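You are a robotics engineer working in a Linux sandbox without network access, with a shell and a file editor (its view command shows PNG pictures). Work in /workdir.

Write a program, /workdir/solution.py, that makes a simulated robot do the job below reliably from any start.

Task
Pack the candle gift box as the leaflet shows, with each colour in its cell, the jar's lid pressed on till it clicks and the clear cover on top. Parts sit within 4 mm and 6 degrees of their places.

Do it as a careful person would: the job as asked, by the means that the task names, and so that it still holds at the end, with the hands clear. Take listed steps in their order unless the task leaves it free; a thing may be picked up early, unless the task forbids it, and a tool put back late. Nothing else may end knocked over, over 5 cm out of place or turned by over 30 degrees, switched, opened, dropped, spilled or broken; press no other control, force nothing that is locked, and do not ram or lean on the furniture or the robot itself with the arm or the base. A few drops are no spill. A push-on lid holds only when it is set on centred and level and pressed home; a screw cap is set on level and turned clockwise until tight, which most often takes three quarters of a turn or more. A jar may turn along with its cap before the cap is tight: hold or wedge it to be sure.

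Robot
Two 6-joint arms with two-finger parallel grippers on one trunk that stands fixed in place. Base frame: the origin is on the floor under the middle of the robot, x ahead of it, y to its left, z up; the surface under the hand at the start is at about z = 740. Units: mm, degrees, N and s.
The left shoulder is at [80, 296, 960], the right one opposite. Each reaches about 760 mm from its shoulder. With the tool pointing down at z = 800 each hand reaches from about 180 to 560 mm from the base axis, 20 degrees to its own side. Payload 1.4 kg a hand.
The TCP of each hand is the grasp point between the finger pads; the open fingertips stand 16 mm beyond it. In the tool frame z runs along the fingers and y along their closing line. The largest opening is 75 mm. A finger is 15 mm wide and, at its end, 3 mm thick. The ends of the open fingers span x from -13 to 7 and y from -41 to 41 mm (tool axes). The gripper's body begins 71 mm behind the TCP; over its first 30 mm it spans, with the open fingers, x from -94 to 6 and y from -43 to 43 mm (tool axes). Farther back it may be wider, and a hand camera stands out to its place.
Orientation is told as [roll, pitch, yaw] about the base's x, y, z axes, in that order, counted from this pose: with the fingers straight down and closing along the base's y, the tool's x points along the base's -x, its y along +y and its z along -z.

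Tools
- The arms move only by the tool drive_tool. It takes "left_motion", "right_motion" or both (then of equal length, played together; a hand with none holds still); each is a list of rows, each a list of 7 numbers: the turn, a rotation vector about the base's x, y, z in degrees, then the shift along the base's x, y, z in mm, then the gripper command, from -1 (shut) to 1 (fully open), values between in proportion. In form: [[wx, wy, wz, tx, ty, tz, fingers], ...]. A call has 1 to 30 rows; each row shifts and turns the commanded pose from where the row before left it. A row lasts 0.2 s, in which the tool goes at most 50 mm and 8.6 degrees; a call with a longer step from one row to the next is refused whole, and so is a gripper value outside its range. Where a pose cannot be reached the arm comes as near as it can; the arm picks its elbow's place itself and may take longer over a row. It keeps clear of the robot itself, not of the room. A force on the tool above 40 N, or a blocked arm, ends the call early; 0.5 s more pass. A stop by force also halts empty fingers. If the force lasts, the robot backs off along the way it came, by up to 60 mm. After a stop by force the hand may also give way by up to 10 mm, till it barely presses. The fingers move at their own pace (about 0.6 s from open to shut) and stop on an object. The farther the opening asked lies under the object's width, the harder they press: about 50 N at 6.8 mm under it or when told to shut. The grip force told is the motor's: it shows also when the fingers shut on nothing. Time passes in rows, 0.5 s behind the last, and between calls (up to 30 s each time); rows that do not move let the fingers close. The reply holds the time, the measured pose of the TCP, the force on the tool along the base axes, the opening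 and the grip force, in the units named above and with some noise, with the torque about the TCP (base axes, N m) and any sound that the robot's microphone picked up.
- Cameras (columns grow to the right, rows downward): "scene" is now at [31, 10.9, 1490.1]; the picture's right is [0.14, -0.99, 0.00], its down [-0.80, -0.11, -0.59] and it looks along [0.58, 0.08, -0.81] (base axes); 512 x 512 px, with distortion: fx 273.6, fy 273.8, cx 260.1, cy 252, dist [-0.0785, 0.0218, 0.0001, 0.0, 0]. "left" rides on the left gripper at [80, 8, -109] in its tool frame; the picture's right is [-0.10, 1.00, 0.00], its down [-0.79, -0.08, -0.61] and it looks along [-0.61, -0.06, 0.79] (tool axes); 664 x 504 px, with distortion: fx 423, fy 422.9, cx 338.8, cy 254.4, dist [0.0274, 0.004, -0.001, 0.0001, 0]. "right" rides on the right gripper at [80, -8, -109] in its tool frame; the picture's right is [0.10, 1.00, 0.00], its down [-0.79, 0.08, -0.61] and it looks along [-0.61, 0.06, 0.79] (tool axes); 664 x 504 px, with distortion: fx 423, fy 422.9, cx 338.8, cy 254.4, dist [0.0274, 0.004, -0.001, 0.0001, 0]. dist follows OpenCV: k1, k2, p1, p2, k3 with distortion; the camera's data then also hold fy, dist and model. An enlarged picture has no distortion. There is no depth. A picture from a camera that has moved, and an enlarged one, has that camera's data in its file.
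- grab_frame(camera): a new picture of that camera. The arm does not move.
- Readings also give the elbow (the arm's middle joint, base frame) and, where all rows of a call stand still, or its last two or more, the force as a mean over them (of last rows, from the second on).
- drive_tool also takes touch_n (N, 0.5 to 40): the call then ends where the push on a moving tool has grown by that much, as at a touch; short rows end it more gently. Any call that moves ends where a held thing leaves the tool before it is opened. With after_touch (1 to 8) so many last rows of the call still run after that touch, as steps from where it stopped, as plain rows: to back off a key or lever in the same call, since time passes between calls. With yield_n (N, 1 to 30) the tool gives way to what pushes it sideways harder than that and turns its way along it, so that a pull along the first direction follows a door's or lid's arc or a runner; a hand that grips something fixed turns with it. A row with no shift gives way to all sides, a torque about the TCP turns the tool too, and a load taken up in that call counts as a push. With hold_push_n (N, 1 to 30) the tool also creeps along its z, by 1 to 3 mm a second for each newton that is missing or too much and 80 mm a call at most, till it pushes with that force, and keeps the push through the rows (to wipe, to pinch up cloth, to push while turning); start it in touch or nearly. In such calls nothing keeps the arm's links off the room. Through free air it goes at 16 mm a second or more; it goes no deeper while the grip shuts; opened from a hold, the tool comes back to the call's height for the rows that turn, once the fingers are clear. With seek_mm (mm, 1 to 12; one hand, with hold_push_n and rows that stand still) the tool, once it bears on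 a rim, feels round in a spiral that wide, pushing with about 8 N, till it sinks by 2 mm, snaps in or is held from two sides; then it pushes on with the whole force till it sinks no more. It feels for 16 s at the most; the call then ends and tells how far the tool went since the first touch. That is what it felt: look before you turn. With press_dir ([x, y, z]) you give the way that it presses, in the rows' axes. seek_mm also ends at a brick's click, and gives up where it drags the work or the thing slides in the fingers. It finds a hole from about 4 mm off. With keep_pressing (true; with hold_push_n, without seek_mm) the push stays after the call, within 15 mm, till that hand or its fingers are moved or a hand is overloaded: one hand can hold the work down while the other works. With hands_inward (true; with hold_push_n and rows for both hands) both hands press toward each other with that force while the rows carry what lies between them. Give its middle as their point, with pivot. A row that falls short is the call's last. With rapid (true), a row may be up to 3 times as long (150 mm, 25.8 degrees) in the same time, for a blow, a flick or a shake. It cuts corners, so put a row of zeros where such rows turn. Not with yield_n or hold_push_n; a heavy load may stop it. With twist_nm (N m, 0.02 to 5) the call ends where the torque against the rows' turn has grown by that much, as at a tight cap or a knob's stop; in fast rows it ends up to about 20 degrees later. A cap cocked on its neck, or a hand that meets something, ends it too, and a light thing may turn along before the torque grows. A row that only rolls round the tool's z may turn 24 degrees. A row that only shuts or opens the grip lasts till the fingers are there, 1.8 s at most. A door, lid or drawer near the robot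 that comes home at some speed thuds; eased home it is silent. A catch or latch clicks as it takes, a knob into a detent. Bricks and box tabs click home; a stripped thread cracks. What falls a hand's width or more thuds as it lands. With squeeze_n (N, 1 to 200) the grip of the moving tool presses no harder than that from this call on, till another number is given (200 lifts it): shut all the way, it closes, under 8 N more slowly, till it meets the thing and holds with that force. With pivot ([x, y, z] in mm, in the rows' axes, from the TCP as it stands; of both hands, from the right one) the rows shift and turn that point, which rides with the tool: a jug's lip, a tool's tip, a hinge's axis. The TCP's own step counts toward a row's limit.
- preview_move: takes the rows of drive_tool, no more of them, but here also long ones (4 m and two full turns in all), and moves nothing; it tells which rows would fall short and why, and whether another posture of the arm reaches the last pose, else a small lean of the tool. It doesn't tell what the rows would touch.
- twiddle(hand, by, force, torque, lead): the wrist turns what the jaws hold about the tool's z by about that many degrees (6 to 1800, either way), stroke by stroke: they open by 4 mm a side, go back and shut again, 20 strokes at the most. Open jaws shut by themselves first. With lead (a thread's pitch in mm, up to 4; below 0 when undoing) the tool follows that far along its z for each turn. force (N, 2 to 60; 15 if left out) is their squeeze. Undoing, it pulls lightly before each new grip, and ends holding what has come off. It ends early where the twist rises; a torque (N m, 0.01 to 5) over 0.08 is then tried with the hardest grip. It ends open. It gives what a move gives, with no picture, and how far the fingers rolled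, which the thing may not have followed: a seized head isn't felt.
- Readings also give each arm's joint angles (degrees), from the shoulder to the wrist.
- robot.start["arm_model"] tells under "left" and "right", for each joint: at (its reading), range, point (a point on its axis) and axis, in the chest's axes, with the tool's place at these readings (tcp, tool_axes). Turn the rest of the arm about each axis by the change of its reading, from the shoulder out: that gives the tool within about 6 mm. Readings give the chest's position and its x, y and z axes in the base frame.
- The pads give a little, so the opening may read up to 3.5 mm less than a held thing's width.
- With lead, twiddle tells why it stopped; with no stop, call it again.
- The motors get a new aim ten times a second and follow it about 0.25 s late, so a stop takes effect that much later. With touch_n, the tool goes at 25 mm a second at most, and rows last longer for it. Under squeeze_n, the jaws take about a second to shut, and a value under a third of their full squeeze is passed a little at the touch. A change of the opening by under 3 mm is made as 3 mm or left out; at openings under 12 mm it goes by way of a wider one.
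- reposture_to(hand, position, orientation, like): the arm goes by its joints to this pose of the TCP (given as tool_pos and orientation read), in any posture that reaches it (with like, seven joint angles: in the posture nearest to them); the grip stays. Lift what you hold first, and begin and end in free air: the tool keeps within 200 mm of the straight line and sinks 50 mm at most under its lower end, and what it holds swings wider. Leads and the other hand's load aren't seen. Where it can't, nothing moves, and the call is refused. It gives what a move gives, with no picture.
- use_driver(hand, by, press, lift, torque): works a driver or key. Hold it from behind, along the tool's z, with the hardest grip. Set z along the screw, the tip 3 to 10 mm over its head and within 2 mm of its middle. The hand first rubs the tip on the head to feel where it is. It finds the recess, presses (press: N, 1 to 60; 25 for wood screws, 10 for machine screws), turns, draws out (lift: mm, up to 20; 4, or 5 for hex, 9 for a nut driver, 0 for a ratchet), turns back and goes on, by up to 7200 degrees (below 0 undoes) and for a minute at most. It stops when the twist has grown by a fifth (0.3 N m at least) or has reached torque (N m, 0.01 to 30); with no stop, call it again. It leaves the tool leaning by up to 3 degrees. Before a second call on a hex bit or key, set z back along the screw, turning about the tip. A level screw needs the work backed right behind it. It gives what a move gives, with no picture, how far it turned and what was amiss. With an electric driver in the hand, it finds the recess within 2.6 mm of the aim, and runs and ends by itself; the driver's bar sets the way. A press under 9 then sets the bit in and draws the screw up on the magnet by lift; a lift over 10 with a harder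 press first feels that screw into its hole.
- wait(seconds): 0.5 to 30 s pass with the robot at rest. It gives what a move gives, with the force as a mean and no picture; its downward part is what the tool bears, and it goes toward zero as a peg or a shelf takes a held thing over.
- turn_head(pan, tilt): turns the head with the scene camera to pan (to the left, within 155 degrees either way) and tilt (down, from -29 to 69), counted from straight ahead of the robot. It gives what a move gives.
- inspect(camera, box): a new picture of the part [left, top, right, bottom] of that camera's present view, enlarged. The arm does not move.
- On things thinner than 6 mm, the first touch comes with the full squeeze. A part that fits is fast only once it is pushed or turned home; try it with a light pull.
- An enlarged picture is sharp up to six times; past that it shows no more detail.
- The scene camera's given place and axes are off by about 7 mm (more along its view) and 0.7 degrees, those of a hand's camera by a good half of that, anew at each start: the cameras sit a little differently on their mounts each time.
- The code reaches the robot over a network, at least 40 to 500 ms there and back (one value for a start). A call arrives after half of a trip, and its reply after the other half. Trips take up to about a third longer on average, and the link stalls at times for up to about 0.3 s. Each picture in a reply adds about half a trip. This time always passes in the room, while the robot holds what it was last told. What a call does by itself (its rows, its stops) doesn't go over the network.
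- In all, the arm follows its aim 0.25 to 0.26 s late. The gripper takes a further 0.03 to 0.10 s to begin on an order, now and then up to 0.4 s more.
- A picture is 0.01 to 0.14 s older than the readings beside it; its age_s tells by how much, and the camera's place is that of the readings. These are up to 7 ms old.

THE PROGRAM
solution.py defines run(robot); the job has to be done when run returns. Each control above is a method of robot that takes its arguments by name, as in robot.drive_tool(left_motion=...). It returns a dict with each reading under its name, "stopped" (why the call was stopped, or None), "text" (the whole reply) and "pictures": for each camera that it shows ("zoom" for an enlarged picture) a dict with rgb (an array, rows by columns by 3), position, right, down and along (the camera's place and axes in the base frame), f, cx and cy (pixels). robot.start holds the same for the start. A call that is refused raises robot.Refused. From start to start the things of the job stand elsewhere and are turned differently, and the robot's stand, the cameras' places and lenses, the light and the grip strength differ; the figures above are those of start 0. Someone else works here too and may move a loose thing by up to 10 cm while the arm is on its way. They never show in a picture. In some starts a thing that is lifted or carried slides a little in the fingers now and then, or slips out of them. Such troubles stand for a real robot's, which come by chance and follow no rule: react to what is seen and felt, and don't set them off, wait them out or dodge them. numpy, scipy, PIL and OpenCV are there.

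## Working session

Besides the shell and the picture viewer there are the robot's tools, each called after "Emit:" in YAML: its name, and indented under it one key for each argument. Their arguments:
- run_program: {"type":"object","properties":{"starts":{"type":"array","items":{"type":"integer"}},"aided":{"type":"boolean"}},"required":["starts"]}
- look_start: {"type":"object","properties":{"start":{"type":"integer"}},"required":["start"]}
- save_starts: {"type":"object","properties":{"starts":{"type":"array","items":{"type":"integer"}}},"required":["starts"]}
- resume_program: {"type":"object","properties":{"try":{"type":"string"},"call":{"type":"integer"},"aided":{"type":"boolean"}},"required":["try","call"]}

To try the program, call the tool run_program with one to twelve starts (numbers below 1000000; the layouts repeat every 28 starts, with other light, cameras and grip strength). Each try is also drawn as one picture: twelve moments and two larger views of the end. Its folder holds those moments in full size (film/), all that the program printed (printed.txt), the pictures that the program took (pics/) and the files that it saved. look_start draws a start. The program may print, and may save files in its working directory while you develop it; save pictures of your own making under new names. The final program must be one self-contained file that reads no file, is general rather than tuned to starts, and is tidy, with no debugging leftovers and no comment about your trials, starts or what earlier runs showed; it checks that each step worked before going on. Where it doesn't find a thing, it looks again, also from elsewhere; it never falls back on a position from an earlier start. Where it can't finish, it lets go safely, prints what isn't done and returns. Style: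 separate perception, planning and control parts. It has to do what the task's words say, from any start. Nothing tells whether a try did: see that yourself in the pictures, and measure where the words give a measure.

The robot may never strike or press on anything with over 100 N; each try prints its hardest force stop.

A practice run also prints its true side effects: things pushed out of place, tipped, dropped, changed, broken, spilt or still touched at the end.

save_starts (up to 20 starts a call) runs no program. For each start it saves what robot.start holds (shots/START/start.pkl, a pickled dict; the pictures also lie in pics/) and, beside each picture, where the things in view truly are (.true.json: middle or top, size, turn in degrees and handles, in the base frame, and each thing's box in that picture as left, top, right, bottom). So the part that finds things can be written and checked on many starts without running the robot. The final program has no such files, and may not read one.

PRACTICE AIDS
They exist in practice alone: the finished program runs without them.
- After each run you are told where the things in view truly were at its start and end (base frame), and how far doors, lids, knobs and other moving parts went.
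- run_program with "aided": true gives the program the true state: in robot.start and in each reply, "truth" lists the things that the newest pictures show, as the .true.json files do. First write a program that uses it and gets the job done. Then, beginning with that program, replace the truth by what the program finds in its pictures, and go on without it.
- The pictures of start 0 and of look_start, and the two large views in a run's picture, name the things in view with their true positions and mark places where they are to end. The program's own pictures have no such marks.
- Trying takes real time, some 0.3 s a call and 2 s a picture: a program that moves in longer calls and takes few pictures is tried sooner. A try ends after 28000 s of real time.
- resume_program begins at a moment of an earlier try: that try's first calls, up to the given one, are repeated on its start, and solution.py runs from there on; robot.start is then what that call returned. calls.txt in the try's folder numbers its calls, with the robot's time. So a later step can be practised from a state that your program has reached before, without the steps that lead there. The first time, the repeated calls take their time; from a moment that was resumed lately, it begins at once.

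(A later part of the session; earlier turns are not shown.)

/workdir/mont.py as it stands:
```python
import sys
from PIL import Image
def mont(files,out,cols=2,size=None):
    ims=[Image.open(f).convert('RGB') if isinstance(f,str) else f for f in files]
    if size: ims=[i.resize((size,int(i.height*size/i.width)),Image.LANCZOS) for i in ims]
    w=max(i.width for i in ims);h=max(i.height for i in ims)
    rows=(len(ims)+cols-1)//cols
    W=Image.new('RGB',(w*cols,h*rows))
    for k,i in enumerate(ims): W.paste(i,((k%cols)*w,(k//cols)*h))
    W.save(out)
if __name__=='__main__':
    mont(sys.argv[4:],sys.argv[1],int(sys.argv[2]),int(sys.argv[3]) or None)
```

```bash
cd /workdir; cat > src/kin.py <<'E'
import math
import numpy as np
import cv2
from scipy.spatial.transform import Rotation

# ---------------------------------------------------------------- geometry helpers

HANDS = ("left", "right")
SIDE = {"left": 1.0, "right": -1.0}
TOOL_DOWN = np.diag([-1.0, 1.0, -1.0])
UP = np.array([0.0, 0.0, 1.0])


def axis_rot(axis, degrees):
    """Rotation matrices about x (0), y (1) or z (2); takes a number or an array."""
    a = np.radians(np.asarray(degrees, float))
    i, j = (axis + 1) % 3, (axis + 2) % 3
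    m = np.zeros(a.shape + (3, 3))
    m[..., axis, axis] = 1.0
    m[..., i, i] = m[..., j, j] = np.cos(a)
    m[..., j, i] = np.sin(a)
    m[..., i, j] = -np.sin(a)
    return m


def exp_rot(degrees):
    return cv2.Rodrigues(np.radians(np.asarray(degrees, float)))[0]


def log_rot(m):
    return Rotation.from_matrix(m).as_rotvec(degrees=True)


def pose(rot=None, pos=(0.0, 0.0, 0.0)):
    t = np.eye(4)
    if rot is not None:
        t[:3, :3] = rot
    t[:3, 3] = pos
    return t


def inv(t):
    return pose(t[:3, :3].T, -t[:3, :3].T @ t[:3, 3])


def apply(t, points):
    return np.asarray(points, float) @ t[:3, :3].T + t[:3, 3]


def shifted(t, by):
    return pose(t[:3, :3], t[:3, 3] + by)


def nudged(t, six):
    """The pose turned about its own origin and shifted, both in the outer axes."""
    return pose(exp_rot(six[:3]) @ t[:3, :3], t[:3, 3] + six[3:6])


def gap(target, now):
    """Turn (degrees) and shift (mm) that lead from one pose to another."""
    return np.r_[log_rot(target[:3, :3] @ now[:3, :3].T), target[:3, 3] - now[:3, 3]]


def unit(v):
    v = np.asarray(v, float)
    return v / max(np.linalg.norm(v), 1e-9)


def norm(v):
    return float(np.linalg.norm(v))


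def wrap(degrees, period=360.0):
    return (degrees + period / 2) % period - period / 2


def yaw_of(t):
    return math.degrees(math.atan2(t[1, 0], t[0, 0]))


def tilt_of(t):
    return math.degrees(math.acos(np.clip(t[2, 2], -1, 1)))


def tool_rot(yaw, lean=0.0, side=0.0):
    """Fingers down, turned by yaw, leaning away from the camera and to the side."""
    return axis_rot(2, yaw) @ axis_rot(0, side) @ axis_rot(1, -np.asarray(lean, float)) @ TOOL_DOWN


# ---------------------------------------------------------------- arm kinematics

SHOULDER_OFFSET, UPPER_ARM, FOREARM, FOREARM_BEND, WRIST_LINK = 20.0, 264.0, 252.25, 13.76, 74.0
TCP_FROM_WRIST = np.array([44.0, 0.0, 166.3])
JOINT_LOW = np.array([-148.0, -88.0, FOREARM_BEND, -88.0, 2.0, -118.0])
JOINT_HIGH = np.array([173.0, 118.0, 175.0, 88.0, 178.0, 118.0])


def arm_root(hand):
    return np.array([60.0, 300.0 * SIDE[hand], 960.0])


def arm_chain(hand, q):
    """Tool poses and the shoulder, elbow and two wrist points for rows of joint angles."""
    q = np.asarray(q, float)
    s = SIDE[hand]
    swing = axis_rot(2, -s * q[..., 0])
    shoulder = arm_root(hand) + SHOULDER_OFFSET * swing[..., :, 0]
    elbow = shoulder + UPPER_ARM * (swing @ axis_rot(1, q[..., 1]))[..., :, 2]
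    wrist = elbow + FOREARM * (swing @ axis_rot(1, q[..., 1] + q[..., 2] - FOREARM_BEND))[..., :, 2]
    link = swing @ axis_rot(1, q[..., 1] + q[..., 2] + q[..., 3])
    centre = wrist + WRIST_LINK * link[..., :, 2]
    rot = link @ axis_rot(0, -s * (q[..., 4] - 90.0)) @ axis_rot(2, -s * q[..., 5])
    t = np.zeros(q.shape[:-1] + (4, 4))
    t[..., :3, :3] = rot
    t[..., :3, 3] = centre + rot @ TCP_FROM_WRIST
    t[..., 3, 3] = 1.0
    return t, np.stack([shoulder, elbow, wrist, centre], -2)


def forward(hand, q):
    return arm_chain(hand, q)[0]


def inverse(hand, t):
    """Joint angles for tool poses, and the room left to the nearest limit (degrees, below 0: none)."""
    s = SIDE[hand]
    rot = t[..., :3, :3]
    centre = t[..., :3, 3] - rot @ TCP_FROM_WRIST - arm_root(hand)
    azimuth = np.degrees(np.arctan2(centre[..., 1], centre[..., 0]))
    local = axis_rot(2, -azimuth) @ rot
    swing = -np.degrees(np.arcsin(np.clip(local[..., 1, 2], -1, 1)))
    pitch = np.degrees(np.arctan2(local[..., 0, 2], local[..., 2, 2])) % 360.0
    rest = axis_rot(0, -swing) @ axis_rot(1, -pitch) @ local
    roll = np.degrees(np.arctan2(rest[..., 1, 0], rest[..., 0, 0]))
    out = np.hypot(centre[..., 0], centre[..., 1]) - SHOULDER_OFFSET - WRIST_LINK * np.sin(np.radians(pitch))
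    up = centre[..., 2] - WRIST_LINK * np.cos(np.radians(pitch))
    span = np.hypot(out, up)
    bend = np.arccos(np.clip((span ** 2 - UPPER_ARM ** 2 - FOREARM ** 2) / (2 * UPPER_ARM * FOREARM), -1, 1))
    lift = np.degrees(np.arctan2(out, up) - np.arctan2(FOREARM * np.sin(bend), UPPER_ARM + FOREARM * np.cos(bend)))
    elbow = np.degrees(bend) + FOREARM_BEND
    q = np.stack([-s * azimuth, lift, elbow, pitch - lift - elbow, 90.0 - s * swing, -s * roll], -1)
    room = np.minimum(q - JOINT_LOW, JOINT_HIGH - q)
    room[..., 2] = np.minimum(JOINT_HIGH[2] - elbow, 0.5 * (UPPER_ARM + FOREARM - span))
    return q, room.min(-1)
E
cat > /tmp/k.py <<'E'
import sys;sys.path.insert(0,'/workdir/src')
from kin import *
import pickle
for s in (0,3,7,12):
  st=pickle.load(open(f'/workdir/shots/{s}/start.pkl','rb'))
  for h in HANDS:
    q=np.delete(st['arm_model'][h]['at'],2)
    T=pose(Rotation.from_euler('xyz',st[h+'_orientation'],degrees=True).as_matrix()@TOOL_DOWN,st[h+'_tool_pos'])
    print(gap(T,forward(h,q)).round(2),(inverse(h,T)[0]-q).round(2))
q=np.array([20,30,80,40,120,50.])
for h in HANDS: print(inverse(h,forward(h,q)))
print(tool_rot(0,30)[:,2])
# short divider far guide feasibility
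for bx in (433,483,533,583):
  for by in (-85,-35,15,65,115):
    out=[]
    for h in HANDS:
      best=None
      for side in (0,3,6,9,12,15,20):
       for sg in (1,-1):
        for lean in sorted(range(-60,61,5),key=abs):
         for yaw in (-90,90):
          for off in (0,-20,20,-40,40):
            T=pose(tool_rot(yaw,lean,side*sg),(bx+31,by+off,783))
            q,r=inverse(h,T)
            r2=inverse(h,shifted(T,[0,0,36]))[1]
            c=side*10+abs(lean)+abs(off)/4
            if min(r,r2)>3 and (best is None or c<best[0]): best=(c,side*sg,lean,yaw,off)
       if best: break
      out.append(best and best[1:])
    print(bx,by,out)
E
python3 /tmp/k.py
```

```text
[ 0.03  0.02  0.04  0.   -0.    0.09] [ 0.01  0.02 -0.04  0.04  0.02  0.05]
[-0.05  0.03  0.04 -0.01 -0.15 -0.22] [ 0.01  0.01  0.05 -0.05  0.05 -0.03]
[ 0.03 -0.03 -0.04 -0.08 -0.1   0.22] [ 0.03 -0.06  0.01  0.01  0.01 -0.01]
[ 0.03  0.05  0.02  0.11  0.01 -0.16] [ 0.03  0.07 -0.03  0.02  0.01  0.01]
[ 0.03 -0.02  0.02 -0.14  0.09  0.1 ] [-0.02 -0.04  0.02 -0.01  0.02  0.  ]
[ 0.04 -0.   -0.01 -0.04 -0.08  0.09] [-0.03 -0.02  0.    0.01 -0.04 -0.02]
[ 0.   -0.01  0.01 -0.14  0.17  0.02] [-0.04 -0.03  0.02 -0.01 -0.   -0.03]
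[ 0.05 -0.04  0.03  0.01 -0.15 -0.04] [-0.05 -0.04  0.05 -0.05 -0.05 -0.08]
(array([ 20.,  30.,  80.,  40., 120.,  50.]), np.float64(41.91424352623471))
(array([ 20.,  30.,  80.,  40., 120.,  50.]), np.float64(41.91424352623471))
[ 0.5        0.        -0.8660254]
433 -85 [(0, 15, -90, 40), (0, 0, -90, 0)]
433 -35 [(0, 5, -90, 40), (0, 0, 90, 0)]
433 15 [(0, 0, -90, 20), (0, 0, 90, -40)]
433 65 [(0, 0, -90, 0), (0, 10, 90, -40)]
433 115 [(0, 0, -90, 0), (0, 30, 90, 0)]
483 -85 [(0, 35, -90, 20), (0, 0, -90, 0)]
483 -35 [(0, -20, 90, 40), (0, 0, -90, -20)]
483 15 [(0, 0, 90, 40), (0, -10, -90, -40)]
483 65 [(0, 0, 90, 0), (0, 35, 90, 0)]
483 115 [(0, 0, -90, 0), (0, 45, 90, 0)]
533 -85 [(0, 55, -90, 20), (0, -5, -90, -20)]
533 -35 [(0, -25, 90, 40), (0, -15, -90, -20)]
533 15 [(0, -15, 90, 40), (0, -25, -90, -20)]
533 65 [(0, -5, 90, 40), (0, 55, 90, 0)]
533 115 [(0, 0, 90, 20), (0, 60, 90, -20)]
583 -85 [(12, 60, -90, 40), (-6, 55, 90, 0)]
583 -35 [(9, 55, -90, 40), (-6, 55, 90, -20)]
583 15 [(6, 60, -90, 0), (-6, 60, 90, -40)]
583 65 [(6, 55, -90, 0), (-9, 60, 90, -40)]
583 115 [(6, 50, -90, 0), (-15, 60, 90, -40)]
```

```bash
cd /workdir; cat > build.py <<'E'
import sys,re
mods=sys.argv[1:]
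out=[]
for i,m in enumerate(mods):
    t=open(f'src/{m}.py').read()
    t=re.sub(r'^from \w+ import \*\n','',t,flags=re.M)
    out.append(t.strip('\n')+'\n')
open('solution.py','w').write('\n\n'.join(out))
E
cat > src/probelib.py <<'E'
from kin import *
import pickle
from PIL import Image
class P:
    def __init__(s,robot):
        s.r=robot; s.st=robot.start; s.cmd={h:s.T(h) for h in HANDS}; s.g={h:1.0 for h in HANDS}; s.log=[]
    def T(s,h): return pose(Rotation.from_euler('xyz',s.st[h+'_orientation'],degrees=True).as_matrix()@TOOL_DOWN,s.st[h+'_tool_pos'])
    def q(s,h): return np.delete(s.st[h+'_joint angles'],2)
    def rows(s,h,rows,quiet=False,**kw):
        s.st=s.r.drive_tool(**{h+'_motion':[[float(v) for v in x]+[s.g[h]] for x in rows]},**kw)
        for x in rows: s.cmd[h]=nudged(s.cmd[h],np.array(x,float))
        extra=[l for l in s.st['text'].split('\n') if not l.startswith(('left_','right_','chest','clock','head'))]
        if not quiet: print(s.st['clock'],h[0],s.st['stopped'],'pos',s.T(h)[:3,3].round(1),'cmd-read',gap(s.cmd[h],s.T(h)).round(1),'F',s.st[h+'_contact_force'],'w',s.st[h+'_grip_width'],*extra)
    def go(s,h,T,still=0,quiet=False,**kw):
        q1,room=inverse(h,T); q0,_=inverse(h,s.cmd[h])
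        if room<0: print('UNREACHABLE',T[:3,3],room); return False
        n=1
        while True:
            Ts=forward(h,np.linspace(q0,q1,n+1)); Ts[0]=s.cmd[h]
            rows=[gap(b,a) for a,b in zip(Ts,Ts[1:])]
            if max(max(norm(x[:3])/7,norm(x[3:])/35) for x in rows)<=1: break
            n+=1
        rows+=[np.zeros(6)]*still
        for i in range(0,len(rows),30): s.rows(h,rows[i:i+30],quiet,**kw)
        return True
    def snap(s,name,cam,box=None):
        r=s.r.grab_frame(camera=cam) if box is None else s.r.inspect(camera=cam,box=[int(b) for b in box])
        p=dict(list(r['pictures'].values())[0])
        Image.fromarray(p['rgb']).save(name+'.png'); p.pop('rgb')
        p['st']={k:v for k,v in s.st.items() if k not in('pictures','text')}; p['cam']=cam; p['truth']=r.get('truth')
        pickle.dump(p,open(name+'.pkl','wb'))
        return p
    def zoom(s,name,cam,p,pt,half):
        d=np.array(pt)-p['position']; z=d@p['along']; u=p['cx']+p['f']*(d@p['right'])/z; v=p['cy']+p['f']*(d@p['down'])/z
        W,H=(512,512) if cam=='scene' else (664,504)
        u=np.clip(u,half,W-half);v=np.clip(v,half,H-half)
        s.snap(name,cam,[u-half,v-half,u+half,v+half])
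E
cat > src/p2.py <<'E'
from probelib import *
def run(robot):
    p=P(robot); bx,by=433,65; L='left';R='right'
    p.go(L,pose(tool_rot(0),(bx,by+60,880)),still=2)
    for d in ([0,0,0,1,0,0],[0,0,0,-1,0,0],[0,0,0,0,1,0],[0,0,0,0,-1,0],[0,0,0,0,0,1],[0,0,0,0,0,-1],[.5,0,0,0,0,0],[0,0,.5,0,0,0]):
        print(d)
        for i in range(5): p.rows(L,[d])
    p.rows(L,[np.zeros(6)]*5)
    p.go(L,pose(tool_rot(0),(bx+30,by,880)),still=2); a=p.snap('l1',L)
    p.go(L,pose(tool_rot(-90),(bx,by-50,830)),still=2); a=p.snap('l2',L)
    p.zoom('l2z',L,a,(bx,by-85,775),130)
    p.zoom('l2zz',L,a,(bx-31,by-85,775),60)
    p.go(L,pose(tool_rot(0),(bx+10,by+60,830)),still=2); a=p.snap('l3',L)
    p.zoom('l3z',L,a,(bx-31,by+85,775),70)
    p.go(L,pose(tool_rot(-80),(bx,by+150,830)),still=2); a=p.snap('l4',L)
    p.zoom('l4z',L,a,(bx,by+197,770),150)
    p.go(L,pose(tool_rot(0),(bx-60,by+250,900)),still=2)
    a=p.snap('s1','scene')
    p.zoom('sbox','scene',a,(bx,by,770),45)
    p.zoom('sl','scene',a,(bx,by+85,770),20)
    p.zoom('sr','scene',a,(bx,by-85,770),20)
    p.go(R,pose(tool_rot(90),(bx-31,by-10,830)),still=2); a=p.snap('r1',R)
    p.zoom('r1z',R,a,(bx-31,by+85,775),45)
    p.go(R,pose(tool_rot(0),(460,-115,840)),still=2); a=p.snap('r2',R)
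    p.zoom('r2z',R,a,(460,-115,775),90)
    p.go(R,pose(tool_rot(0,10),(250,-202,820)),still=2); a=p.snap('r3',R)
    p.zoom('r3z',R,a,(229,-202,750),90)
    print(robot.start['truth'])
E
python3 build.py kin probelib p2
```

```text
(no output)
```

Emit:
run_program:
  starts: [5]
  aided: true

```text
start 5: the program ran to its end; ended at 75 s after 67 calls; force stops 0; side effects: none; picture: runs/004_start5/film.png
truly, at the start (base frame, mm): short card divider middle [433.0, 295.0, 766.0], turned 0.0 degrees; short card divider middle [433.0, 262.0, 766.0], turned 0.0 degrees; long card divider middle [433.0, 229.0, 766.0], turned 0.0 degrees; long card divider middle [433.0, 196.0, 766.0], turned 0.0 degrees; pink tulip gift candle middle [256.0, 20.0, 776.0], turned -33.0 degrees; pink tulip gift candle middle [433.0, -251.0, 776.0], turned 87.0 degrees; green tulip gift candle middle [371.0, -77.0, 776.0], turned 167.0 degrees; green tulip gift candle middle [294.0, -404.0, 759.0], turned 7.0 degrees; orange tulip gift candle middle [469.0, -405.0, 759.0], turned -159.0 degrees; orange tulip gift candle middle [226.0, -112.0, 767.0], turned -14.0 degrees; blue tulip gift candle middle [319.0, -203.0, 776.0], turned -139.0 degrees; blue tulip gift candle middle [509.0, -284.0, 776.0], turned -69.0 degrees; white jar candle middle [460.0, -115.0, 773.0], turned -62.0 degrees; clear box cover middle [358.0, 432.0, 794.0], turned 169.0 degrees; wooden jar lid middle [229.0, -202.0, 749.0], turned 112.0 degrees; gift box board middle [398.0, 90.0, 751.0], turned -90.0 degrees
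truly, at the end (base frame, mm): short card divider middle [433.0, 295.0, 766.0], turned 0.0 degrees; short card divider middle [433.0, 262.0, 766.0], turned 0.0 degrees; long card divider middle [433.0, 229.0, 766.0], turned 0.0 degrees; long card divider middle [433.0, 196.0, 766.0], turned 0.0 degrees; pink tulip gift candle middle [256.0, 20.0, 776.0], turned -33.0 degrees; pink tulip gift candle middle [433.0, -251.0, 776.0], turned 87.0 degrees; green tulip gift candle middle [371.0, -77.0, 776.0], turned 167.0 degrees; green tulip gift candle middle [294.0, -404.0, 759.0], turned 7.0 degrees; orange tulip gift candle middle [469.0, -405.0, 759.0], turned -159.0 degrees; orange tulip gift candle middle [226.0, -112.0, 767.0], turned -14.0 degrees; blue tulip gift candle middle [319.0, -203.0, 776.0], turned -139.0 degrees; blue tulip gift candle middle [509.0, -284.0, 776.0], turned -69.0 degrees; white jar candle middle [460.0, -115.0, 773.0], turned -62.0 degrees; clear box cover middle [358.0, 432.0, 794.0], turned 169.0 degrees; wooden jar lid middle [229.0, -202.0, 749.0], turned 112.0 degrees; gift box board middle [398.0, 90.0, 751.0], turned -90.0 degrees
 right joints allow a turn about the tool's z of: [90.0, -100.0]
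[{'name': 'short card divider', 'centre': [433.0, 295.0, 766.0], 'size': [172.0, 3.0, 34.0], 'yaw': 0.0, 'tilt': 0, 'foot_top_z': [749.0, 783.0]}, {'name': 'short card divider', 'centre': [433.0, 262.0, 766.0], 'size': [172.0, 3.0, 34.0], 'yaw': 0.0, 'tilt': 0, 'foot_top_z': [749.0, 783.0]}, {'name': 'long card divider', 'centre': [433.0, 229.0, 766.0], 'size': [184.0, 3.0, 34.0], 'yaw': 0.0, 'tilt': 180, 'foot_top_z': [749.0, 783.0]}, {'name': 'long card divider', 'centre': [433.0, 196.0, 766.0], 'size': [184.0, 3.0, 34.0], 'yaw': 0.0, 'tilt': 180, 'foot_top_z': [749.0, 783.0]}, {'name': 'pink tulip gift candle', 'centre': [256.0, 20.0, 776.0], 'size': [44.0, 44.0, 54.0], 'yaw': -33.0, 'tilt': 0, 'foot_top_z': [749.0, 803.0]}, {'name': 'pink tulip gift candle', 'centre': [433.0, -251.0, 776.0], 'size': [44.0, 44.0, 54.0], 'yaw': 87.0, 'tilt': 0, 'foot_top_z': [749.0, 803.0]}, {'name': 'green tulip gift candle', 'centre': [371.0, -77.0, 776.0], 'size': [44.0, 44.0, 54.0], 'yaw': 167.0, 'tilt': 0, 'foot_top_z': [749.0, 803.0]}, {'name': 'green tulip gift candle', 'centre': [294.0, -404.0, 759.0], 'size': [44.0, 44.0, 54.0], 'yaw': 7.0, 'tilt': 84, 'foot_top_z': [730.0, 789.0]}, {'name': 'orange tulip gift candle', 'centre': [469.0, -405.0, 759.0], 'size': [44.0, 44.0, 54.0], 'yaw': -159.0, 'tilt': 84, 'foot_top_z': [730.0, 789.0]}, {'name': 'orange tulip gift candle', 'centre': [226.0, -112.0, 767.0], 'size': [44.0, 44.0, 54.0], 'yaw': -14.0, 'tilt': 0, 'foot_top_z': [740.0, 794.0]}, {'name': 'blue tulip gift candle', 'centre': [319.0, -203.0, 776.0], 'size': [44.0, 44.0, 54.0], 'yaw': -139.0, 'tilt': 0, 'foot_top_z': [749.0, 803.0]}, {'name': 'blue tulip gift candle', 'centre': [509.0, -284.0, 776.0], 'size': [44.0, 44.0, 54.0], 'yaw': -69.0, 'tilt': 0, 'foot_top_z': [749.0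, 803.0]}, {'name': 'white jar candle', 'centre': [460.0, -115.0, 773.0], 'size': [46.0, 46.0, 48.0], 'yaw': -62.0, 'tilt': 0, 'foot_top_z': [749.0, 797.0]}, {'name': 'clear box cover', 'centre': [358.0, 432.0, 794.0], 'size': [188.0, 200.0, 90.0], 'yaw': 169.0, 'tilt': 0, 'foot_top_z': [749.0, 839.0], 'handles': [[358.0, 432.0, 830.0]]}, {'name': 'wooden jar lid', 'centre': [229.0, -202.0, 749.0], 'size': [46.0, 46.0, 16.0], 'yaw': 112.0, 'tilt': 5, 'foot_top_z': [739.0, 760.0]}, {'name': 'gift box board', 'centre': [398.0, 90.0, 751.0], 'size': [880.0, 300.0, 22.0], 'yaw': -90.0, 'tilt': 0, 'foot_top_z': [740.0, 762.0]}]
```

```bash
cd /workdir; R=runs/004_start5; head -n -1 $R/printed.txt | sed -e 's/left joints.*//;s/right joints.*//;s/None pos//;s/  */ /g' | cut -c1-130 | awk 'NR<=20 || (NR>25 && NR<=38) || NR>43'; python3 mont.py /tmp/m.png 3 440 $R/l2z.png $R/l2zz.png $R/l3z.png $R/l4z.png $R/sl.png $R/sr.png $R/r1z.png $R/r2z.png $R/r3z.png
```

```text
2.3 l [427.8 125.8 880.9] cmd-read [-0.6 -0.4 -0.6 5.2 -0.8 -0.9] F [-4.6, 2.0, -1.5] w 75.0 
[0, 0, 0, 1, 0, 0]
3.2 l [431.1 124.8 883.5] cmd-read [-0.4 0.2 -0.5 2.9 0.2 -3.5] F [-5.7, 1.8, -1.7] w 75.0 
4.2 l [431.4 125.7 883.3] cmd-read [-0.3 0.2 -0.3 3.6 -0.7 -3.3] F [-5.4, 1.6, -0.1] w 75.0 
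5.1 l [433.5 124.9 884.5] cmd-read [-0.2 0.6 -0.3 2.5 0.1 -4.5] F [-5.6, 1.6, -1.0] w 75.0 
6.0 l [435.4 124.2 883.9] cmd-read [-0.1 0.7 -0.3 1.6 0.8 -3.9] F [-6.9, 3.7, -1.6] w 75.0 
7.0 l [437.2 123.6 884.6] cmd-read [-0. 0.9 -0.3 0.8 1.4 -4.6] F [-6.4, 2.1, -1.2] w 75.0 
[0, 0, 0, -1, 0, 0]
8.0 l [437.3 123.6 884.6] cmd-read [-0. 1. -0.3 -0.3 1.4 -4.6] F [-4.6, 2.6, -0.9] w 75.0 
9.2 l [437.5 123.6 884.6] cmd-read [-0. 1. -0.3 -1.5 1.4 -4.6] F [-1.3, 0.0, 1.5] w 75.0 
10.1 l [437.4 123.6 884.7] cmd-read [-0. 1. -0.3 -2.4 1.4 -4.7] F [1.9, -0.9, 1.0] w 75.0 
11.1 l [436.3 123.9 883.6] cmd-read [-0.1 0.8 -0.3 -2.3 1.1 -3.6] F [2.9, -0.6, 1.2] w 75.0 
12.1 l [432.8 125.4 880.7] cmd-read [-0.4 -0. -0.3 0.2 -0.4 -0.7] F [4.1, -1.6, 0.8] w 75.0 
[0, 0, 0, 0, 1, 0]
13.0 l [432.8 125.5 880.6] cmd-read [-0.4 -0. -0.3 0.2 0.5 -0.6] F [2.9, -1.2, 0.6] w 75.0 
14.0 l [432.1 126.1 879.9] cmd-read [-0.5 -0.1 -0.3 0.9 0.9 0.1] F [3.2, -1.9, 0.7] w 75.0 
14.9 l [432.3 127.5 879.7] cmd-read [-0.5 -0.2 -0.4 0.7 0.5 0.3] F [2.5, -0.9, -0.5] w 75.0 
15.9 l [432.3 127.6 879.7] cmd-read [-0.5 -0.2 -0.3 0.7 1.4 0.3] F [2.2, -1.1, 0.0] w 75.0 
16.8 l [432.4 128.2 878.9] cmd-read [-0.5 -0.2 -0.3 0.6 1.8 1.1] F [3.7, -2.9, 0.2] w 75.0 
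[0, 0, 0, 0, -1, 0]
[0, 0, 0, 0, 0, 1]
22.5 l [431.7 127.4 879. ] cmd-read [-0.5 -0.2 -0.2 1.3 -2.4 2. ] F [-0.7, -0.6, -0.2] w 75.0 
23.4 l [431.6 126.9 879. ] cmd-read [-0.5 -0.2 -0.2 1.4 -1.9 3. ] F [-1.3, 1.2, -1.0] w 75.0 
24.4 l [431.8 127. 879.1] cmd-read [-0.5 -0.2 -0.2 1.2 -2. 3.9] F [-1.5, 0.3, -0.6] w 75.0 
25.3 l [431.7 127.2 879.2] cmd-read [-0.5 -0.2 -0.2 1.3 -2.2 4.8] F [-1.7, 0.2, -0.8] w 75.0 
26.2 l [431.7 127.2 879.3] cmd-read [-0.5 -0.3 -0.2 1.3 -2.2 5.7] F [-1.7, 0.3, -1.8] w 75.0 
[0, 0, 0, 0, 0, -1]
27.2 l [431.9 127.2 879.3] cmd-read [-0.5 -0.2 -0.2 1.1 -2.2 4.7] F [-1.5, 0.4, -1.1] w 75.0 
28.1 l [432. 127.1 879.3] cmd-read [-0.5 -0.2 -0.2 1. -2.1 3.7] F [-0.6, 1.1, -0.1] w 75.0 
29.1 l [432.1 127.1 879.3] cmd-read [-0.4 -0.2 -0.2 0.9 -2.1 2.7] F [-1.1, 0.2, 0.1] w 75.0 
30.0 l [432.1 127.1 879.3] cmd-read [-0.4 -0.2 -0.2 0.9 -2.1 1.7] F [-0.6, -0.2, -0.2] w 75.0 
30.9 l [432.2 127.2 879.3] cmd-read [-0.4 -0.1 -0.2 0.8 -2.2 0.7] F [2.7, -1.5, 0.5] w 75.0 
[0.5, 0, 0, 0, 0, 0]
[0, 0, 0.5, 0, 0, 0]
36.6 l [433. 125.9 884. ] cmd-read [ 0.7 0.5 0.3 0. -0.9 -4. ] F [-5.4, 3.0, -0.9] w 75.0 
37.5 l [432.9 125.8 884. ] cmd-read [ 0.7 0.4 0.7 0.1 -0.8 -4. ] F [-5.8, 2.5, -0.4] w 75.0 
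38.5 l [433.2 125.6 884.1] cmd-read [ 0.8 0.5 0.8 -0.2 -0.6 -4.1] F [-2.4, 0.9, -0.6] w 75.0 
39.4 l [433. 125.4 884.1] cmd-read [ 0.7 0.5 0.7 0. -0.4 -4.1] F [-2.7, 1.3, -0.9] w 75.0 
40.4 l [433.5 125.1 884.3] cmd-read [ 0.8 0.5 0.8 -0.5 -0.1 -4.3] F [-1.8, 0.5, 0.0] w 75.0 
42.1 l [433.5 125.1 884.2] cmd-read [ 0.8 0.5 0.8 -0.5 -0.1 -4.2] F [-0.8, 1.5, 0.0] w 75.0 
43.8 l [466.9 68.7 888.9] cmd-read [ 0. 1.4 0.5 -3.9 -3.7 -8.9] F [-6.4, 3.4, -0.5] w 75.0 
48.1 l [431.4 21.7 819. ] cmd-read [-1.4 -1.2 -1.1 1.6 -6.7 11. ] F [5.7, -4.1, -0.5] w 75.0 
53.4 l [440.5 127.2 819.7] cmd-read [-0.9 -1.3 1. 2.5 -2.2 10.3] F [5.9, -2.6, -0.8] w 75.0 
58.0 l [430.4 216.2 822.7] cmd-read [-0.8 -1.2 -0.4 2.6 -1.2 7.3] F [3.4, -1.8, -0.1] w 75.0 
62.5 l [377.6 316.7 893.7] cmd-read [-0.5 0.1 0.9 -4.6 -1.7 6.3] F [3.8, -0.7, 0.4] w 75.0 
UNREACHABLE [402. 55. 830.] -0.5787536630325576
69.5 r [ 457.2 -117.1 844.6] cmd-read [ 0. -0.5 -0.5 2.8 2.1 -4.6] F [-6.5, -2.7, -0.8] w 75.0 
73.5 r [ 249.6 -202.4 818.8] cmd-read [-0.2 -1.3 -0.3 0.4 0.4 1.2] F [3.6, 0.0, -0.5] w 75.0 
```

View /tmp/m.png

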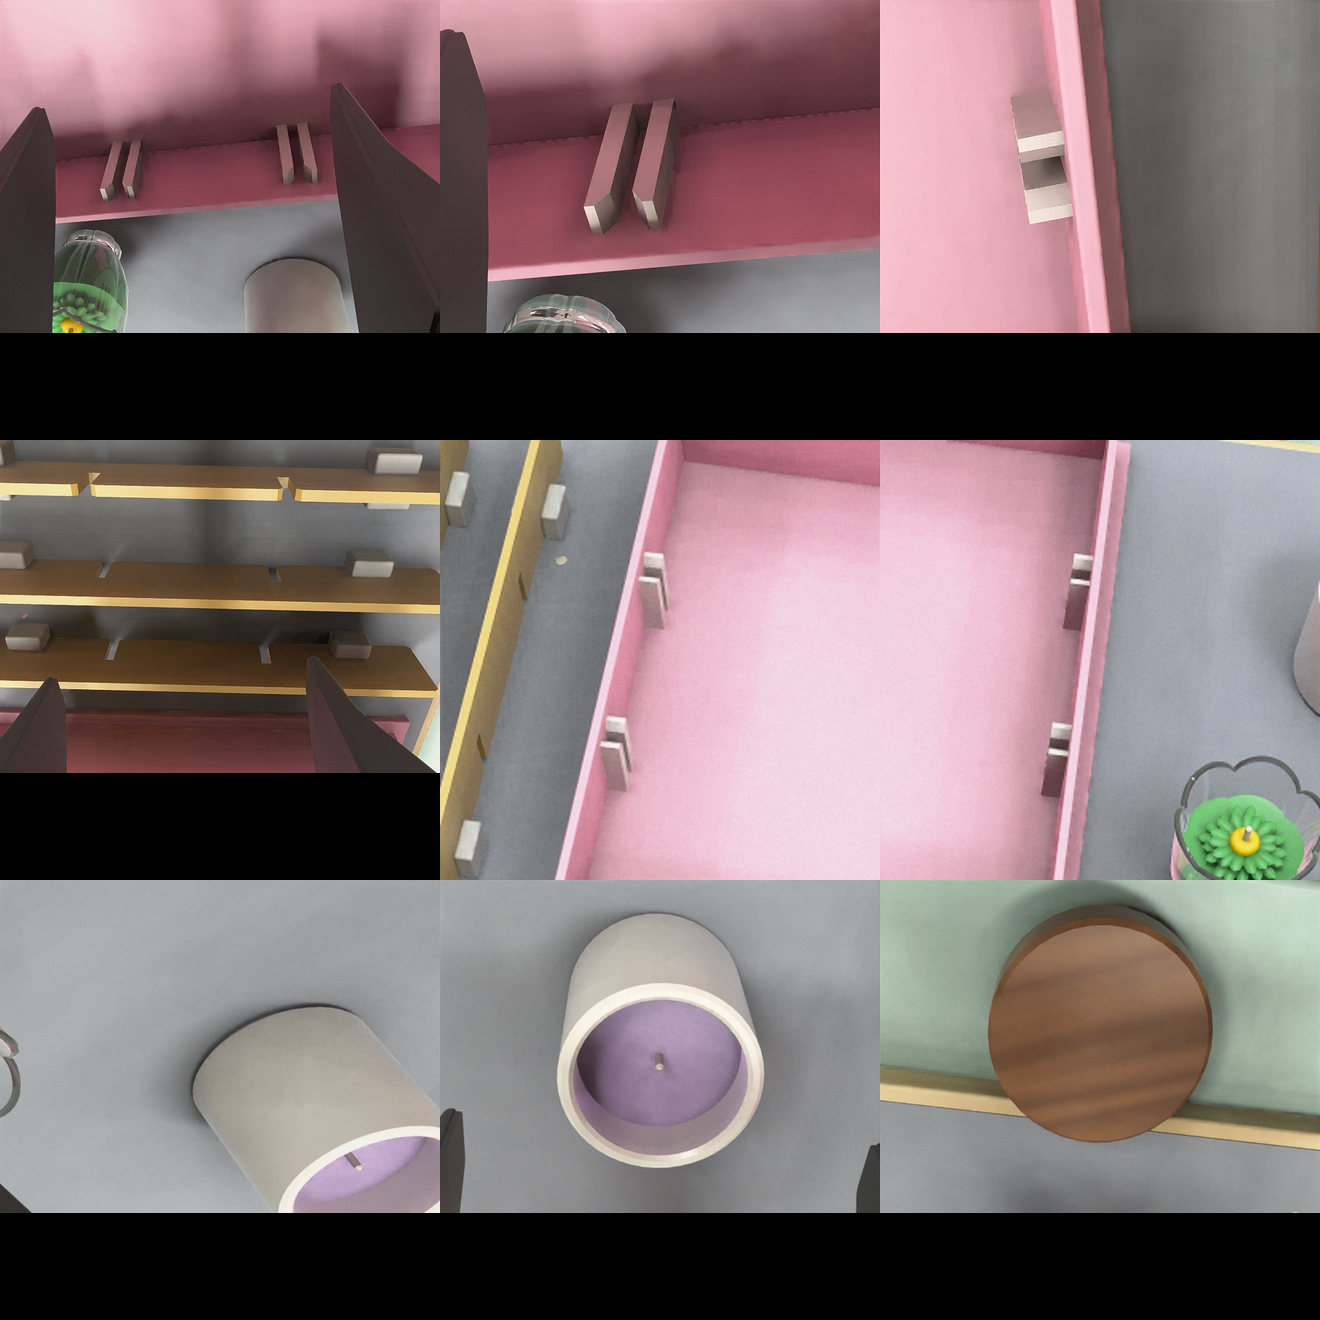

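```bash
cd /workdir; cat > src/p3.py <<'E'
from probelib import *
import time
def run(robot):
    p=P(robot); L='left'; t0=time.time()
    p.go(L,pose(tool_rot(-40,10),(440,150,880)),still=2)
    q0=inverse(L,p.cmd[L])[0]; log=[]
    def to(qs,tag):
        rows=[];c=p.cmd[L]
        for q in qs:
            T=forward(L,q); rows.append(gap(T,c)); c=T
        p.rows(L,rows,quiet=True)
        log.append((tag,qs[-1].copy(),inverse(L,p.T(L))[0],p.q(L),p.st['clock'],p.st[L+'_contact_force']))
    x=0
    for d in [.15]*16+[-.15]*32+[.15]*16:
        x+=d; to([q0+x],'tri')
    rng=np.random.default_rng(0)
    for k in range(14):
        q=q0+rng.uniform(-2.5,2.5,6); to([q],'jump'); to([q],'still')
    for k in range(10):
        q=q0+rng.uniform(-2.5,2.5,6); qa=log[-1][1]; to(list(np.linspace(qa,q,9)[1:]),'slow')
    for k in range(10):
        q=q0+rng.uniform(-2,2,6); to([q],'jump')
        to([q+a*(-1)**i*np.array([1,1,1,1,1,1.]) for i,a in enumerate(np.linspace(1.6,0,12))],'dither')
    pickle.dump(log,open('log.pkl','wb')); print(time.time()-t0)
E
python3 build.py kin probelib p3
```

```text
(no output)
```

Emit:
run_program:
  starts: [5]

```text
start 5: the program crashed; ended at 67 s after 68 calls; force stops 0; side effects: none; picture: runs/005_start5/film.png
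truly, at the start (base frame, mm): short card divider middle [433.0, 295.0, 766.0], turned 0.0 degrees; short card divider middle [433.0, 262.0, 766.0], turned 0.0 degrees; long card divider middle [433.0, 229.0, 766.0], turned 0.0 degrees; long card divider middle [433.0, 196.0, 766.0], turned 0.0 degrees; pink tulip gift candle middle [256.0, 20.0, 776.0], turned -33.0 degrees; pink tulip gift candle middle [433.0, -251.0, 776.0], turned 87.0 degrees; green tulip gift candle middle [371.0, -77.0, 776.0], turned 167.0 degrees; green tulip gift candle middle [294.0, -404.0, 759.0], turned 7.0 degrees; orange tulip gift candle middle [469.0, -405.0, 759.0], turned -159.0 degrees; orange tulip gift candle middle [226.0, -112.0, 767.0], turned -14.0 degrees; blue tulip gift candle middle [319.0, -203.0, 776.0], turned -139.0 degrees; blue tulip gift candle middle [509.0, -284.0, 776.0], turned -69.0 degrees; white jar candle middle [460.0, -115.0, 773.0], turned -62.0 degrees; clear box cover middle [358.0, 432.0, 794.0], turned 169.0 degrees; wooden jar lid middle [229.0, -202.0, 749.0], turned 112.0 degrees; gift box board middle [398.0, 90.0, 751.0], turned -90.0 degrees
truly, at the end (base frame, mm): short card divider middle [433.0, 295.0, 766.0], turned 0.0 degrees; short card divider middle [433.0, 262.0, 766.0], turned 0.0 degrees; long card divider middle [433.0, 229.0, 766.0], turned 0.0 degrees; long card divider middle [433.0, 196.0, 766.0], turned 0.0 degrees; pink tulip gift candle middle [256.0, 20.0, 776.0], turned -33.0 degrees; pink tulip gift candle middle [433.0, -251.0, 776.0], turned 87.0 degrees; green tulip gift candle middle [371.0, -77.0, 776.0], turned 167.0 degrees; green tulip gift candle middle [294.0, -404.0, 759.0], turned 7.0 degrees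; orange tulip gift candle middle [469.0, -405.0, 759.0], turned -159.0 degrees; orange tulip gift candle middle [226.0, -112.0, 767.0], turned -14.0 degrees; blue tulip gift candle middle [319.0, -203.0, 776.0], turned -139.0 degrees; blue tulip gift candle middle [509.0, -284.0, 776.0], turned -69.0 degrees; white jar candle middle [460.0, -115.0, 773.0], turned -62.0 degrees; clear box cover middle [358.0, 432.0, 794.0], turned 169.0 degrees; wooden jar lid middle [229.0, -202.0, 749.0], turned 112.0 degrees; shallow pink gift box middle [433.0, 65.0, 768.0], turned -90.0 degrees
2.3 l None pos [434.1 152.4 879.7] cmd-read [-0.8 -0.6 -0.8  5.9 -2.4  0.3] F [-4.0, 1.6, -1.4] w 75.0 left joints allow a turn about the tool's z of: [100.0, -140.0]
Traceback (most recent call last):
  File "solution.py", line 201, in run
    q=q0+rng.uniform(-2.5,2.5,6); to([q],'jump'); to([q],'still')
                                  ~~^^^^^^^^^^^^
  File "solution.py", line 194, in to
    p.rows(L,rows,quiet=True)
    ~~~~~~^^^^^^^^^^^^^^^^^^^
  File "solution.py", line 155, in rows
    s.st=s.r.drive_tool(**{h+'_motion':[[float(v) for v in x]+[s.g[h]] for x in rows]},**kw)
         ~~~~~~~~~~~~~~^^^^^^^^^^^^^^^^^^^^^^^^^^^^^^^^^^^^^^^^^^^^^^^^^^^^^^^^^^^^^^^^^^^^^
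Refused: row 1 steps farther than a row can; nothing moved
```

```bash
cd /workdir; R=$(ls -d runs/*|tail -1); tail -1 $R/printed.txt; python3 - <<E
import pickle,numpy as np
np.set_printoptions(precision=2,suppress=True,linewidth=150)
L=pickle.load(open('$R/log.pkl','rb'))
q0=L[0][1]-.15; print(q0)
for i,(tag,c,q,qq,t,F) in enumerate(L):
    if tag=='tri':
        if i%2 or i<40: print('%.2f'%(c-q0)[0],' '.join('%5.2f'%v for v in q-q0))
    elif i<80 or i>=92: print(tag[0],' '.join('%4.1f'%v for v in q-L[i-1][2]),'|',' '.join('%5.2f'%v for v in c-q))
E
```

```text
Refused: row 1 steps farther than a row can; nothing movedTraceback (most recent call last):
  File "<stdin>", line 3, in <module>
FileNotFoundError: [Errno 2] No such file or directory: 'runs/005_start5/log.pkl'
```

```bash
cd /workdir; sed -i 's/rng.uniform(-2.5,2.5,6)/rng.uniform(-1.6,1.6,6)/g; s/rng.uniform(-2,2,6)/rng.uniform(-1.6,1.6,6)/; s/np.linspace(1.6,0,12)/np.linspace(1.2,0,12)/' src/p3.py
python3 - <<'E'
t=open('/workdir/src/p3.py').read()
t=t.replace("T=forward(L,q); rows.append(gap(T,c)); c=T","T=forward(L,q); g=gap(T,c); n=int(np.ceil(max(norm(g[:3])/8.4,norm(g[3:])/49,.1))); rows+=[g/n]*n; c=T")
open('/workdir/src/p3.py','w').write(t)
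E
python3 build.py kin probelib p3
```

```text
(no output)
```

Emit:
run_program:
  starts: [5]

```text
start 5: the program ran to its end; ended at 156 s after 123 calls; force stops 0; side effects: none; picture: runs/006_start5/film.png
truly, at the start (base frame, mm): short card divider middle [433.0, 295.0, 766.0], turned 0.0 degrees; short card divider middle [433.0, 262.0, 766.0], turned 0.0 degrees; long card divider middle [433.0, 229.0, 766.0], turned 0.0 degrees; long card divider middle [433.0, 196.0, 766.0], turned 0.0 degrees; pink tulip gift candle middle [256.0, 20.0, 776.0], turned -33.0 degrees; pink tulip gift candle middle [433.0, -251.0, 776.0], turned 87.0 degrees; green tulip gift candle middle [371.0, -77.0, 776.0], turned 167.0 degrees; green tulip gift candle middle [294.0, -404.0, 759.0], turned 7.0 degrees; orange tulip gift candle middle [469.0, -405.0, 759.0], turned -159.0 degrees; orange tulip gift candle middle [226.0, -112.0, 767.0], turned -14.0 degrees; blue tulip gift candle middle [319.0, -203.0, 776.0], turned -139.0 degrees; blue tulip gift candle middle [509.0, -284.0, 776.0], turned -69.0 degrees; white jar candle middle [460.0, -115.0, 773.0], turned -62.0 degrees; clear box cover middle [358.0, 432.0, 794.0], turned 169.0 degrees; wooden jar lid middle [229.0, -202.0, 749.0], turned 112.0 degrees; gift box board middle [398.0, 90.0, 751.0], turned -90.0 degrees
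truly, at the end (base frame, mm): short card divider middle [433.0, 295.0, 766.0], turned 0.0 degrees; short card divider middle [433.0, 262.0, 766.0], turned 0.0 degrees; long card divider middle [433.0, 229.0, 766.0], turned 0.0 degrees; long card divider middle [433.0, 196.0, 766.0], turned 0.0 degrees; pink tulip gift candle middle [256.0, 20.0, 776.0], turned -33.0 degrees; pink tulip gift candle middle [433.0, -251.0, 776.0], turned 87.0 degrees; green tulip gift candle middle [371.0, -77.0, 776.0], turned 167.0 degrees; green tulip gift candle middle [294.0, -404.0, 759.0], turned 7.0 degrees; orange tulip gift candle middle [469.0, -405.0, 759.0], turned -159.0 degrees; orange tulip gift candle middle [226.0, -112.0, 767.0], turned -14.0 degrees; blue tulip gift candle middle [319.0, -203.0, 776.0], turned -139.0 degrees; blue tulip gift candle middle [509.0, -284.0, 776.0], turned -69.0 degrees; white jar candle middle [460.0, -115.0, 773.0], turned -62.0 degrees; clear box cover middle [358.0, 432.0, 794.0], turned 169.0 degrees; wooden jar lid middle [229.0, -202.0, 749.0], turned 112.0 degrees; shallow pink gift box middle [433.0, 65.0, 768.0], turned -90.0 degrees
2.3 l None pos [434.1 152.4 879.7] cmd-read [-0.8 -0.6 -0.8  5.9 -2.4  0.3] F [-4.0, 1.6, -1.4] w 75.0 left joints allow a turn about the tool's z of: [100.0, -140.0]
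120.7594165802002
```

```bash
cd /workdir; R=$(ls -d runs/*|tail -1); tail -1 $R/printed.txt; python3 - <<E
import pickle,numpy as np
np.set_printoptions(precision=2,suppress=True,linewidth=150)
L=pickle.load(open('$R/log.pkl','rb'))
q0=L[0][1]-.15; print(q0)
for i,(tag,c,q,qq,t,F) in enumerate(L):
    if tag=='tri':
        if 8<i<42: print('%.2f'%(c-q0)[0],' '.join('%5.2f'%v for v in q-q0))
    elif i<76 or i>=92: print(tag[0],' '.join('%4.1f'%v for v in q-L[i-1][2]),'|',' '.join('%5.2f'%v for v in c-q))
E
```

```text
120.7594165802002
[ 22.16  33.12  83.64  53.72  86.95 -17.58]
1.50  1.09  0.14  1.11  0.78  0.88  0.79
1.65  1.20  0.19  1.32  0.77  1.10  1.08
1.80  1.48  0.38  1.25  1.06  1.13  1.14
1.95  1.48  0.79  1.30  1.58  1.33  1.31
2.10  1.71  1.30  1.30  2.12  1.34  1.42
2.25  1.89  1.21  2.29  1.94  1.35  1.48
2.40  2.04  1.31  2.27  1.99  1.62  1.83
2.25  2.05  1.50  2.13  2.13  1.67  1.83
2.10  1.98  1.54  2.07  2.18  1.58  1.86
1.95  1.93  1.47  2.17  2.05  1.55  1.82
1.80  1.84  1.50  2.10  2.10  1.55  1.82
1.65  1.73  1.54  2.00  2.18  1.45  1.81
1.50  1.74  1.46  2.10  2.03  1.52  1.83
1.35  1.71  1.46  2.13  1.68  1.53  1.81
1.20  1.61  1.45  2.10  1.63  1.51  1.81
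1.05  1.32  1.53  1.93  1.44  1.39  1.42
0.90  1.14  1.38  2.08  1.36  1.36  1.34
0.75  1.09  1.42  1.79  1.01  1.26  1.11
0.60  0.86  1.37  1.37  0.85  1.26  0.89
0.45  0.83  1.46  0.88  0.93  1.28  0.98
0.30  0.61  1.41  0.89  0.78  0.87  0.66
0.15  0.42  1.35  0.97  0.48  0.78  0.68
0.00  0.29  1.23  0.88  0.34  0.54  0.47
-0.15  0.19  1.22  0.81  0.36  0.39  0.27
-0.30  0.15  1.22  0.55  0.32  0.40  0.25
-0.45 -0.08  1.19  0.45  0.13  0.05  0.04
-0.60 -0.14  0.80  0.45 -0.17 -0.07  0.00
-0.75 -0.28  0.81  0.18 -0.13 -0.09 -0.32
-0.90 -0.68  0.47  0.16 -0.29 -0.38 -0.39
-1.05 -0.75  0.38  0.11 -0.52 -0.55 -0.64
-1.20 -0.83  0.19  0.13 -0.78 -0.52 -0.79
-1.35 -1.11  0.23 -0.68 -0.74 -0.88 -0.83
-1.50 -1.19  0.14 -0.83 -0.70 -0.90 -1.09
j  0.6  0.0 -0.2 -0.0  0.8  1.3 |  0.26  0.07 -0.73 -0.75  0.88  0.62
s  0.0 -0.1  0.0 -0.1  0.2  0.1 |  0.24  0.19 -0.75 -0.60  0.72  0.48
j -0.0  0.9 -0.1  1.5  0.0 -1.4 |  0.17  0.72  0.97  0.89  0.70 -0.99
s  0.0  0.1 -0.1  0.5  0.2 -0.4 |  0.15  0.63  1.11  0.38  0.51 -0.59
j  0.7 -0.2  0.5 -0.9 -0.0  0.3 |  0.23 -1.40  1.20 -1.13  0.70  0.78
s  0.0  0.0  0.1 -0.3  0.2  0.2 |  0.20 -1.41  1.07 -0.83  0.51  0.55
j -1.1  0.1 -0.3 -0.2 -0.1  0.4 | -0.45 -0.26 -0.90 -0.77 -0.05  0.50
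s -0.1 -0.1 -0.0 -0.1 -0.0  0.1 | -0.39 -0.16 -0.87 -0.70 -0.02  0.35
j  0.3  0.0  1.0  1.7  0.0 -0.1 |  0.29 -0.30  1.22  0.34  0.00  0.48
s -0.0  0.0 -0.0  0.5 -0.1  0.1 |  0.31 -0.31  1.26 -0.12  0.06  0.42
j  0.1  0.1 -1.4 -0.1 -0.1 -0.1 |  0.41 -0.36 -0.06 -0.88 -0.38 -0.57
s  0.0 -0.1  0.1 -0.3 -0.0 -0.1 |  0.39 -0.27 -0.13 -0.58 -0.38 -0.51
s -1.5 -0.0  0.5  1.0 -0.5  0.0 | -0.15  0.50  0.43  0.65 -0.63 -0.17
s  1.1  0.1 -0.8  0.2  1.3  0.0 |  0.39  1.20 -1.00  0.28  0.86  0.53
s -1.6  0.2  1.8  0.0  0.0 -1.2 | -0.51  1.02  0.03  0.14 -0.77 -0.62
s  1.3  0.0 -1.0 -0.2 -0.3  0.9 |  0.31  0.83 -0.95 -0.60 -0.55  0.71
s -1.9  0.1 -0.1 -1.0  0.2 -1.7 | -0.25  0.17  0.31 -1.21  0.14 -0.53
s  1.8 -0.1  1.0 -0.7  0.1 -0.0 |  0.26 -0.39  0.28 -0.40  0.47 -0.34
s -0.6  0.0 -0.0  0.6 -0.5  0.0 | -0.50 -0.68  0.42  0.60 -0.86  0.22
s  0.9 -0.1 -1.2  0.0 -0.1  0.5 |  0.33 -1.21 -1.02 -0.30  0.25  0.74
s  0.0  0.0 -0.1  0.0  0.6  0.6 |  0.07 -0.18 -0.44  0.08  0.35  0.37
s  0.3  0.0 -0.0  0.2  0.0 -0.2 |  0.21 -0.81  0.42  0.45  0.41 -0.99
j -1.2  0.1 -0.5  0.6 -0.4  0.4 | -0.40  0.85 -0.72  0.54 -0.60  0.77
d -0.2  0.2 -0.1  0.2 -0.3  0.8 | -0.21  0.67 -0.65  0.36 -0.31 -0.01
j -1.1 -0.0 -0.1  0.0 -0.1 -0.0 | -0.36 -1.05 -0.46 -0.22 -0.64 -0.40
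d -0.3 -0.1  0.0 -0.1 -0.3 -0.2 | -0.02 -0.95 -0.47 -0.09 -0.32 -0.18
j  2.9 -0.2  0.9 -0.7  0.0 -0.4 |  0.05 -1.53  1.19 -1.32 -0.01 -0.67
d  0.1 -0.3  1.0 -1.2  0.1 -0.3 | -0.07 -1.22  0.19 -0.08 -0.09 -0.33
j -1.2  0.3 -0.0  0.1 -0.0  0.5 | -0.34  1.21 -0.06  0.66 -0.43  0.56
d -0.3  0.7  0.0  0.6 -0.3  0.2 | -0.03  0.51 -0.07  0.03 -0.15  0.34
j  0.8 -0.1 -0.2  1.2  0.0 -1.1 |  0.46 -0.88 -1.22  1.03 -0.00 -0.77
d  0.5 -0.1 -0.8  1.1  0.1 -0.8 |  0.01 -0.81 -0.44 -0.11 -0.10 -0.02
j -0.0  0.0  0.2 -0.0  1.0  0.8 |  0.03  0.12  0.40 -0.19  0.84  1.03
d  0.2  0.0  0.2 -0.1  0.8  0.7 | -0.12  0.08  0.16 -0.08  0.06  0.29
j -0.2 -0.4 -0.4 -0.2 -0.2 -0.7 | -0.03 -1.36 -1.08 -0.82 -0.41 -0.86
d  0.1 -0.7 -0.3 -0.4 -0.0 -0.5 | -0.13 -0.62 -0.80 -0.38 -0.36 -0.34
j -1.2  0.1  0.2 -0.3 -0.9  0.3 | -0.42  1.43  0.31 -0.35 -1.13  0.52
d -0.5  0.8  0.9 -0.3 -0.9  0.5 |  0.04  0.64 -0.56 -0.01 -0.28  0.04
j  0.2 -0.1 -0.0  0.0 -0.2  0.0 |  0.21 -1.84  0.82 -0.08 -0.63  0.79
d  0.2 -0.7  0.7  0.1 -0.3  0.5 |  0.04 -1.15  0.16 -0.20 -0.31  0.33
j  1.4  0.1 -1.3 -0.4  0.9 -0.5 |  0.14  0.38 -0.70 -1.00  0.96 -0.97
d  0.2 -0.1 -0.5 -0.8  0.8 -0.7 | -0.03  0.45 -0.24 -0.21  0.18 -0.22
```

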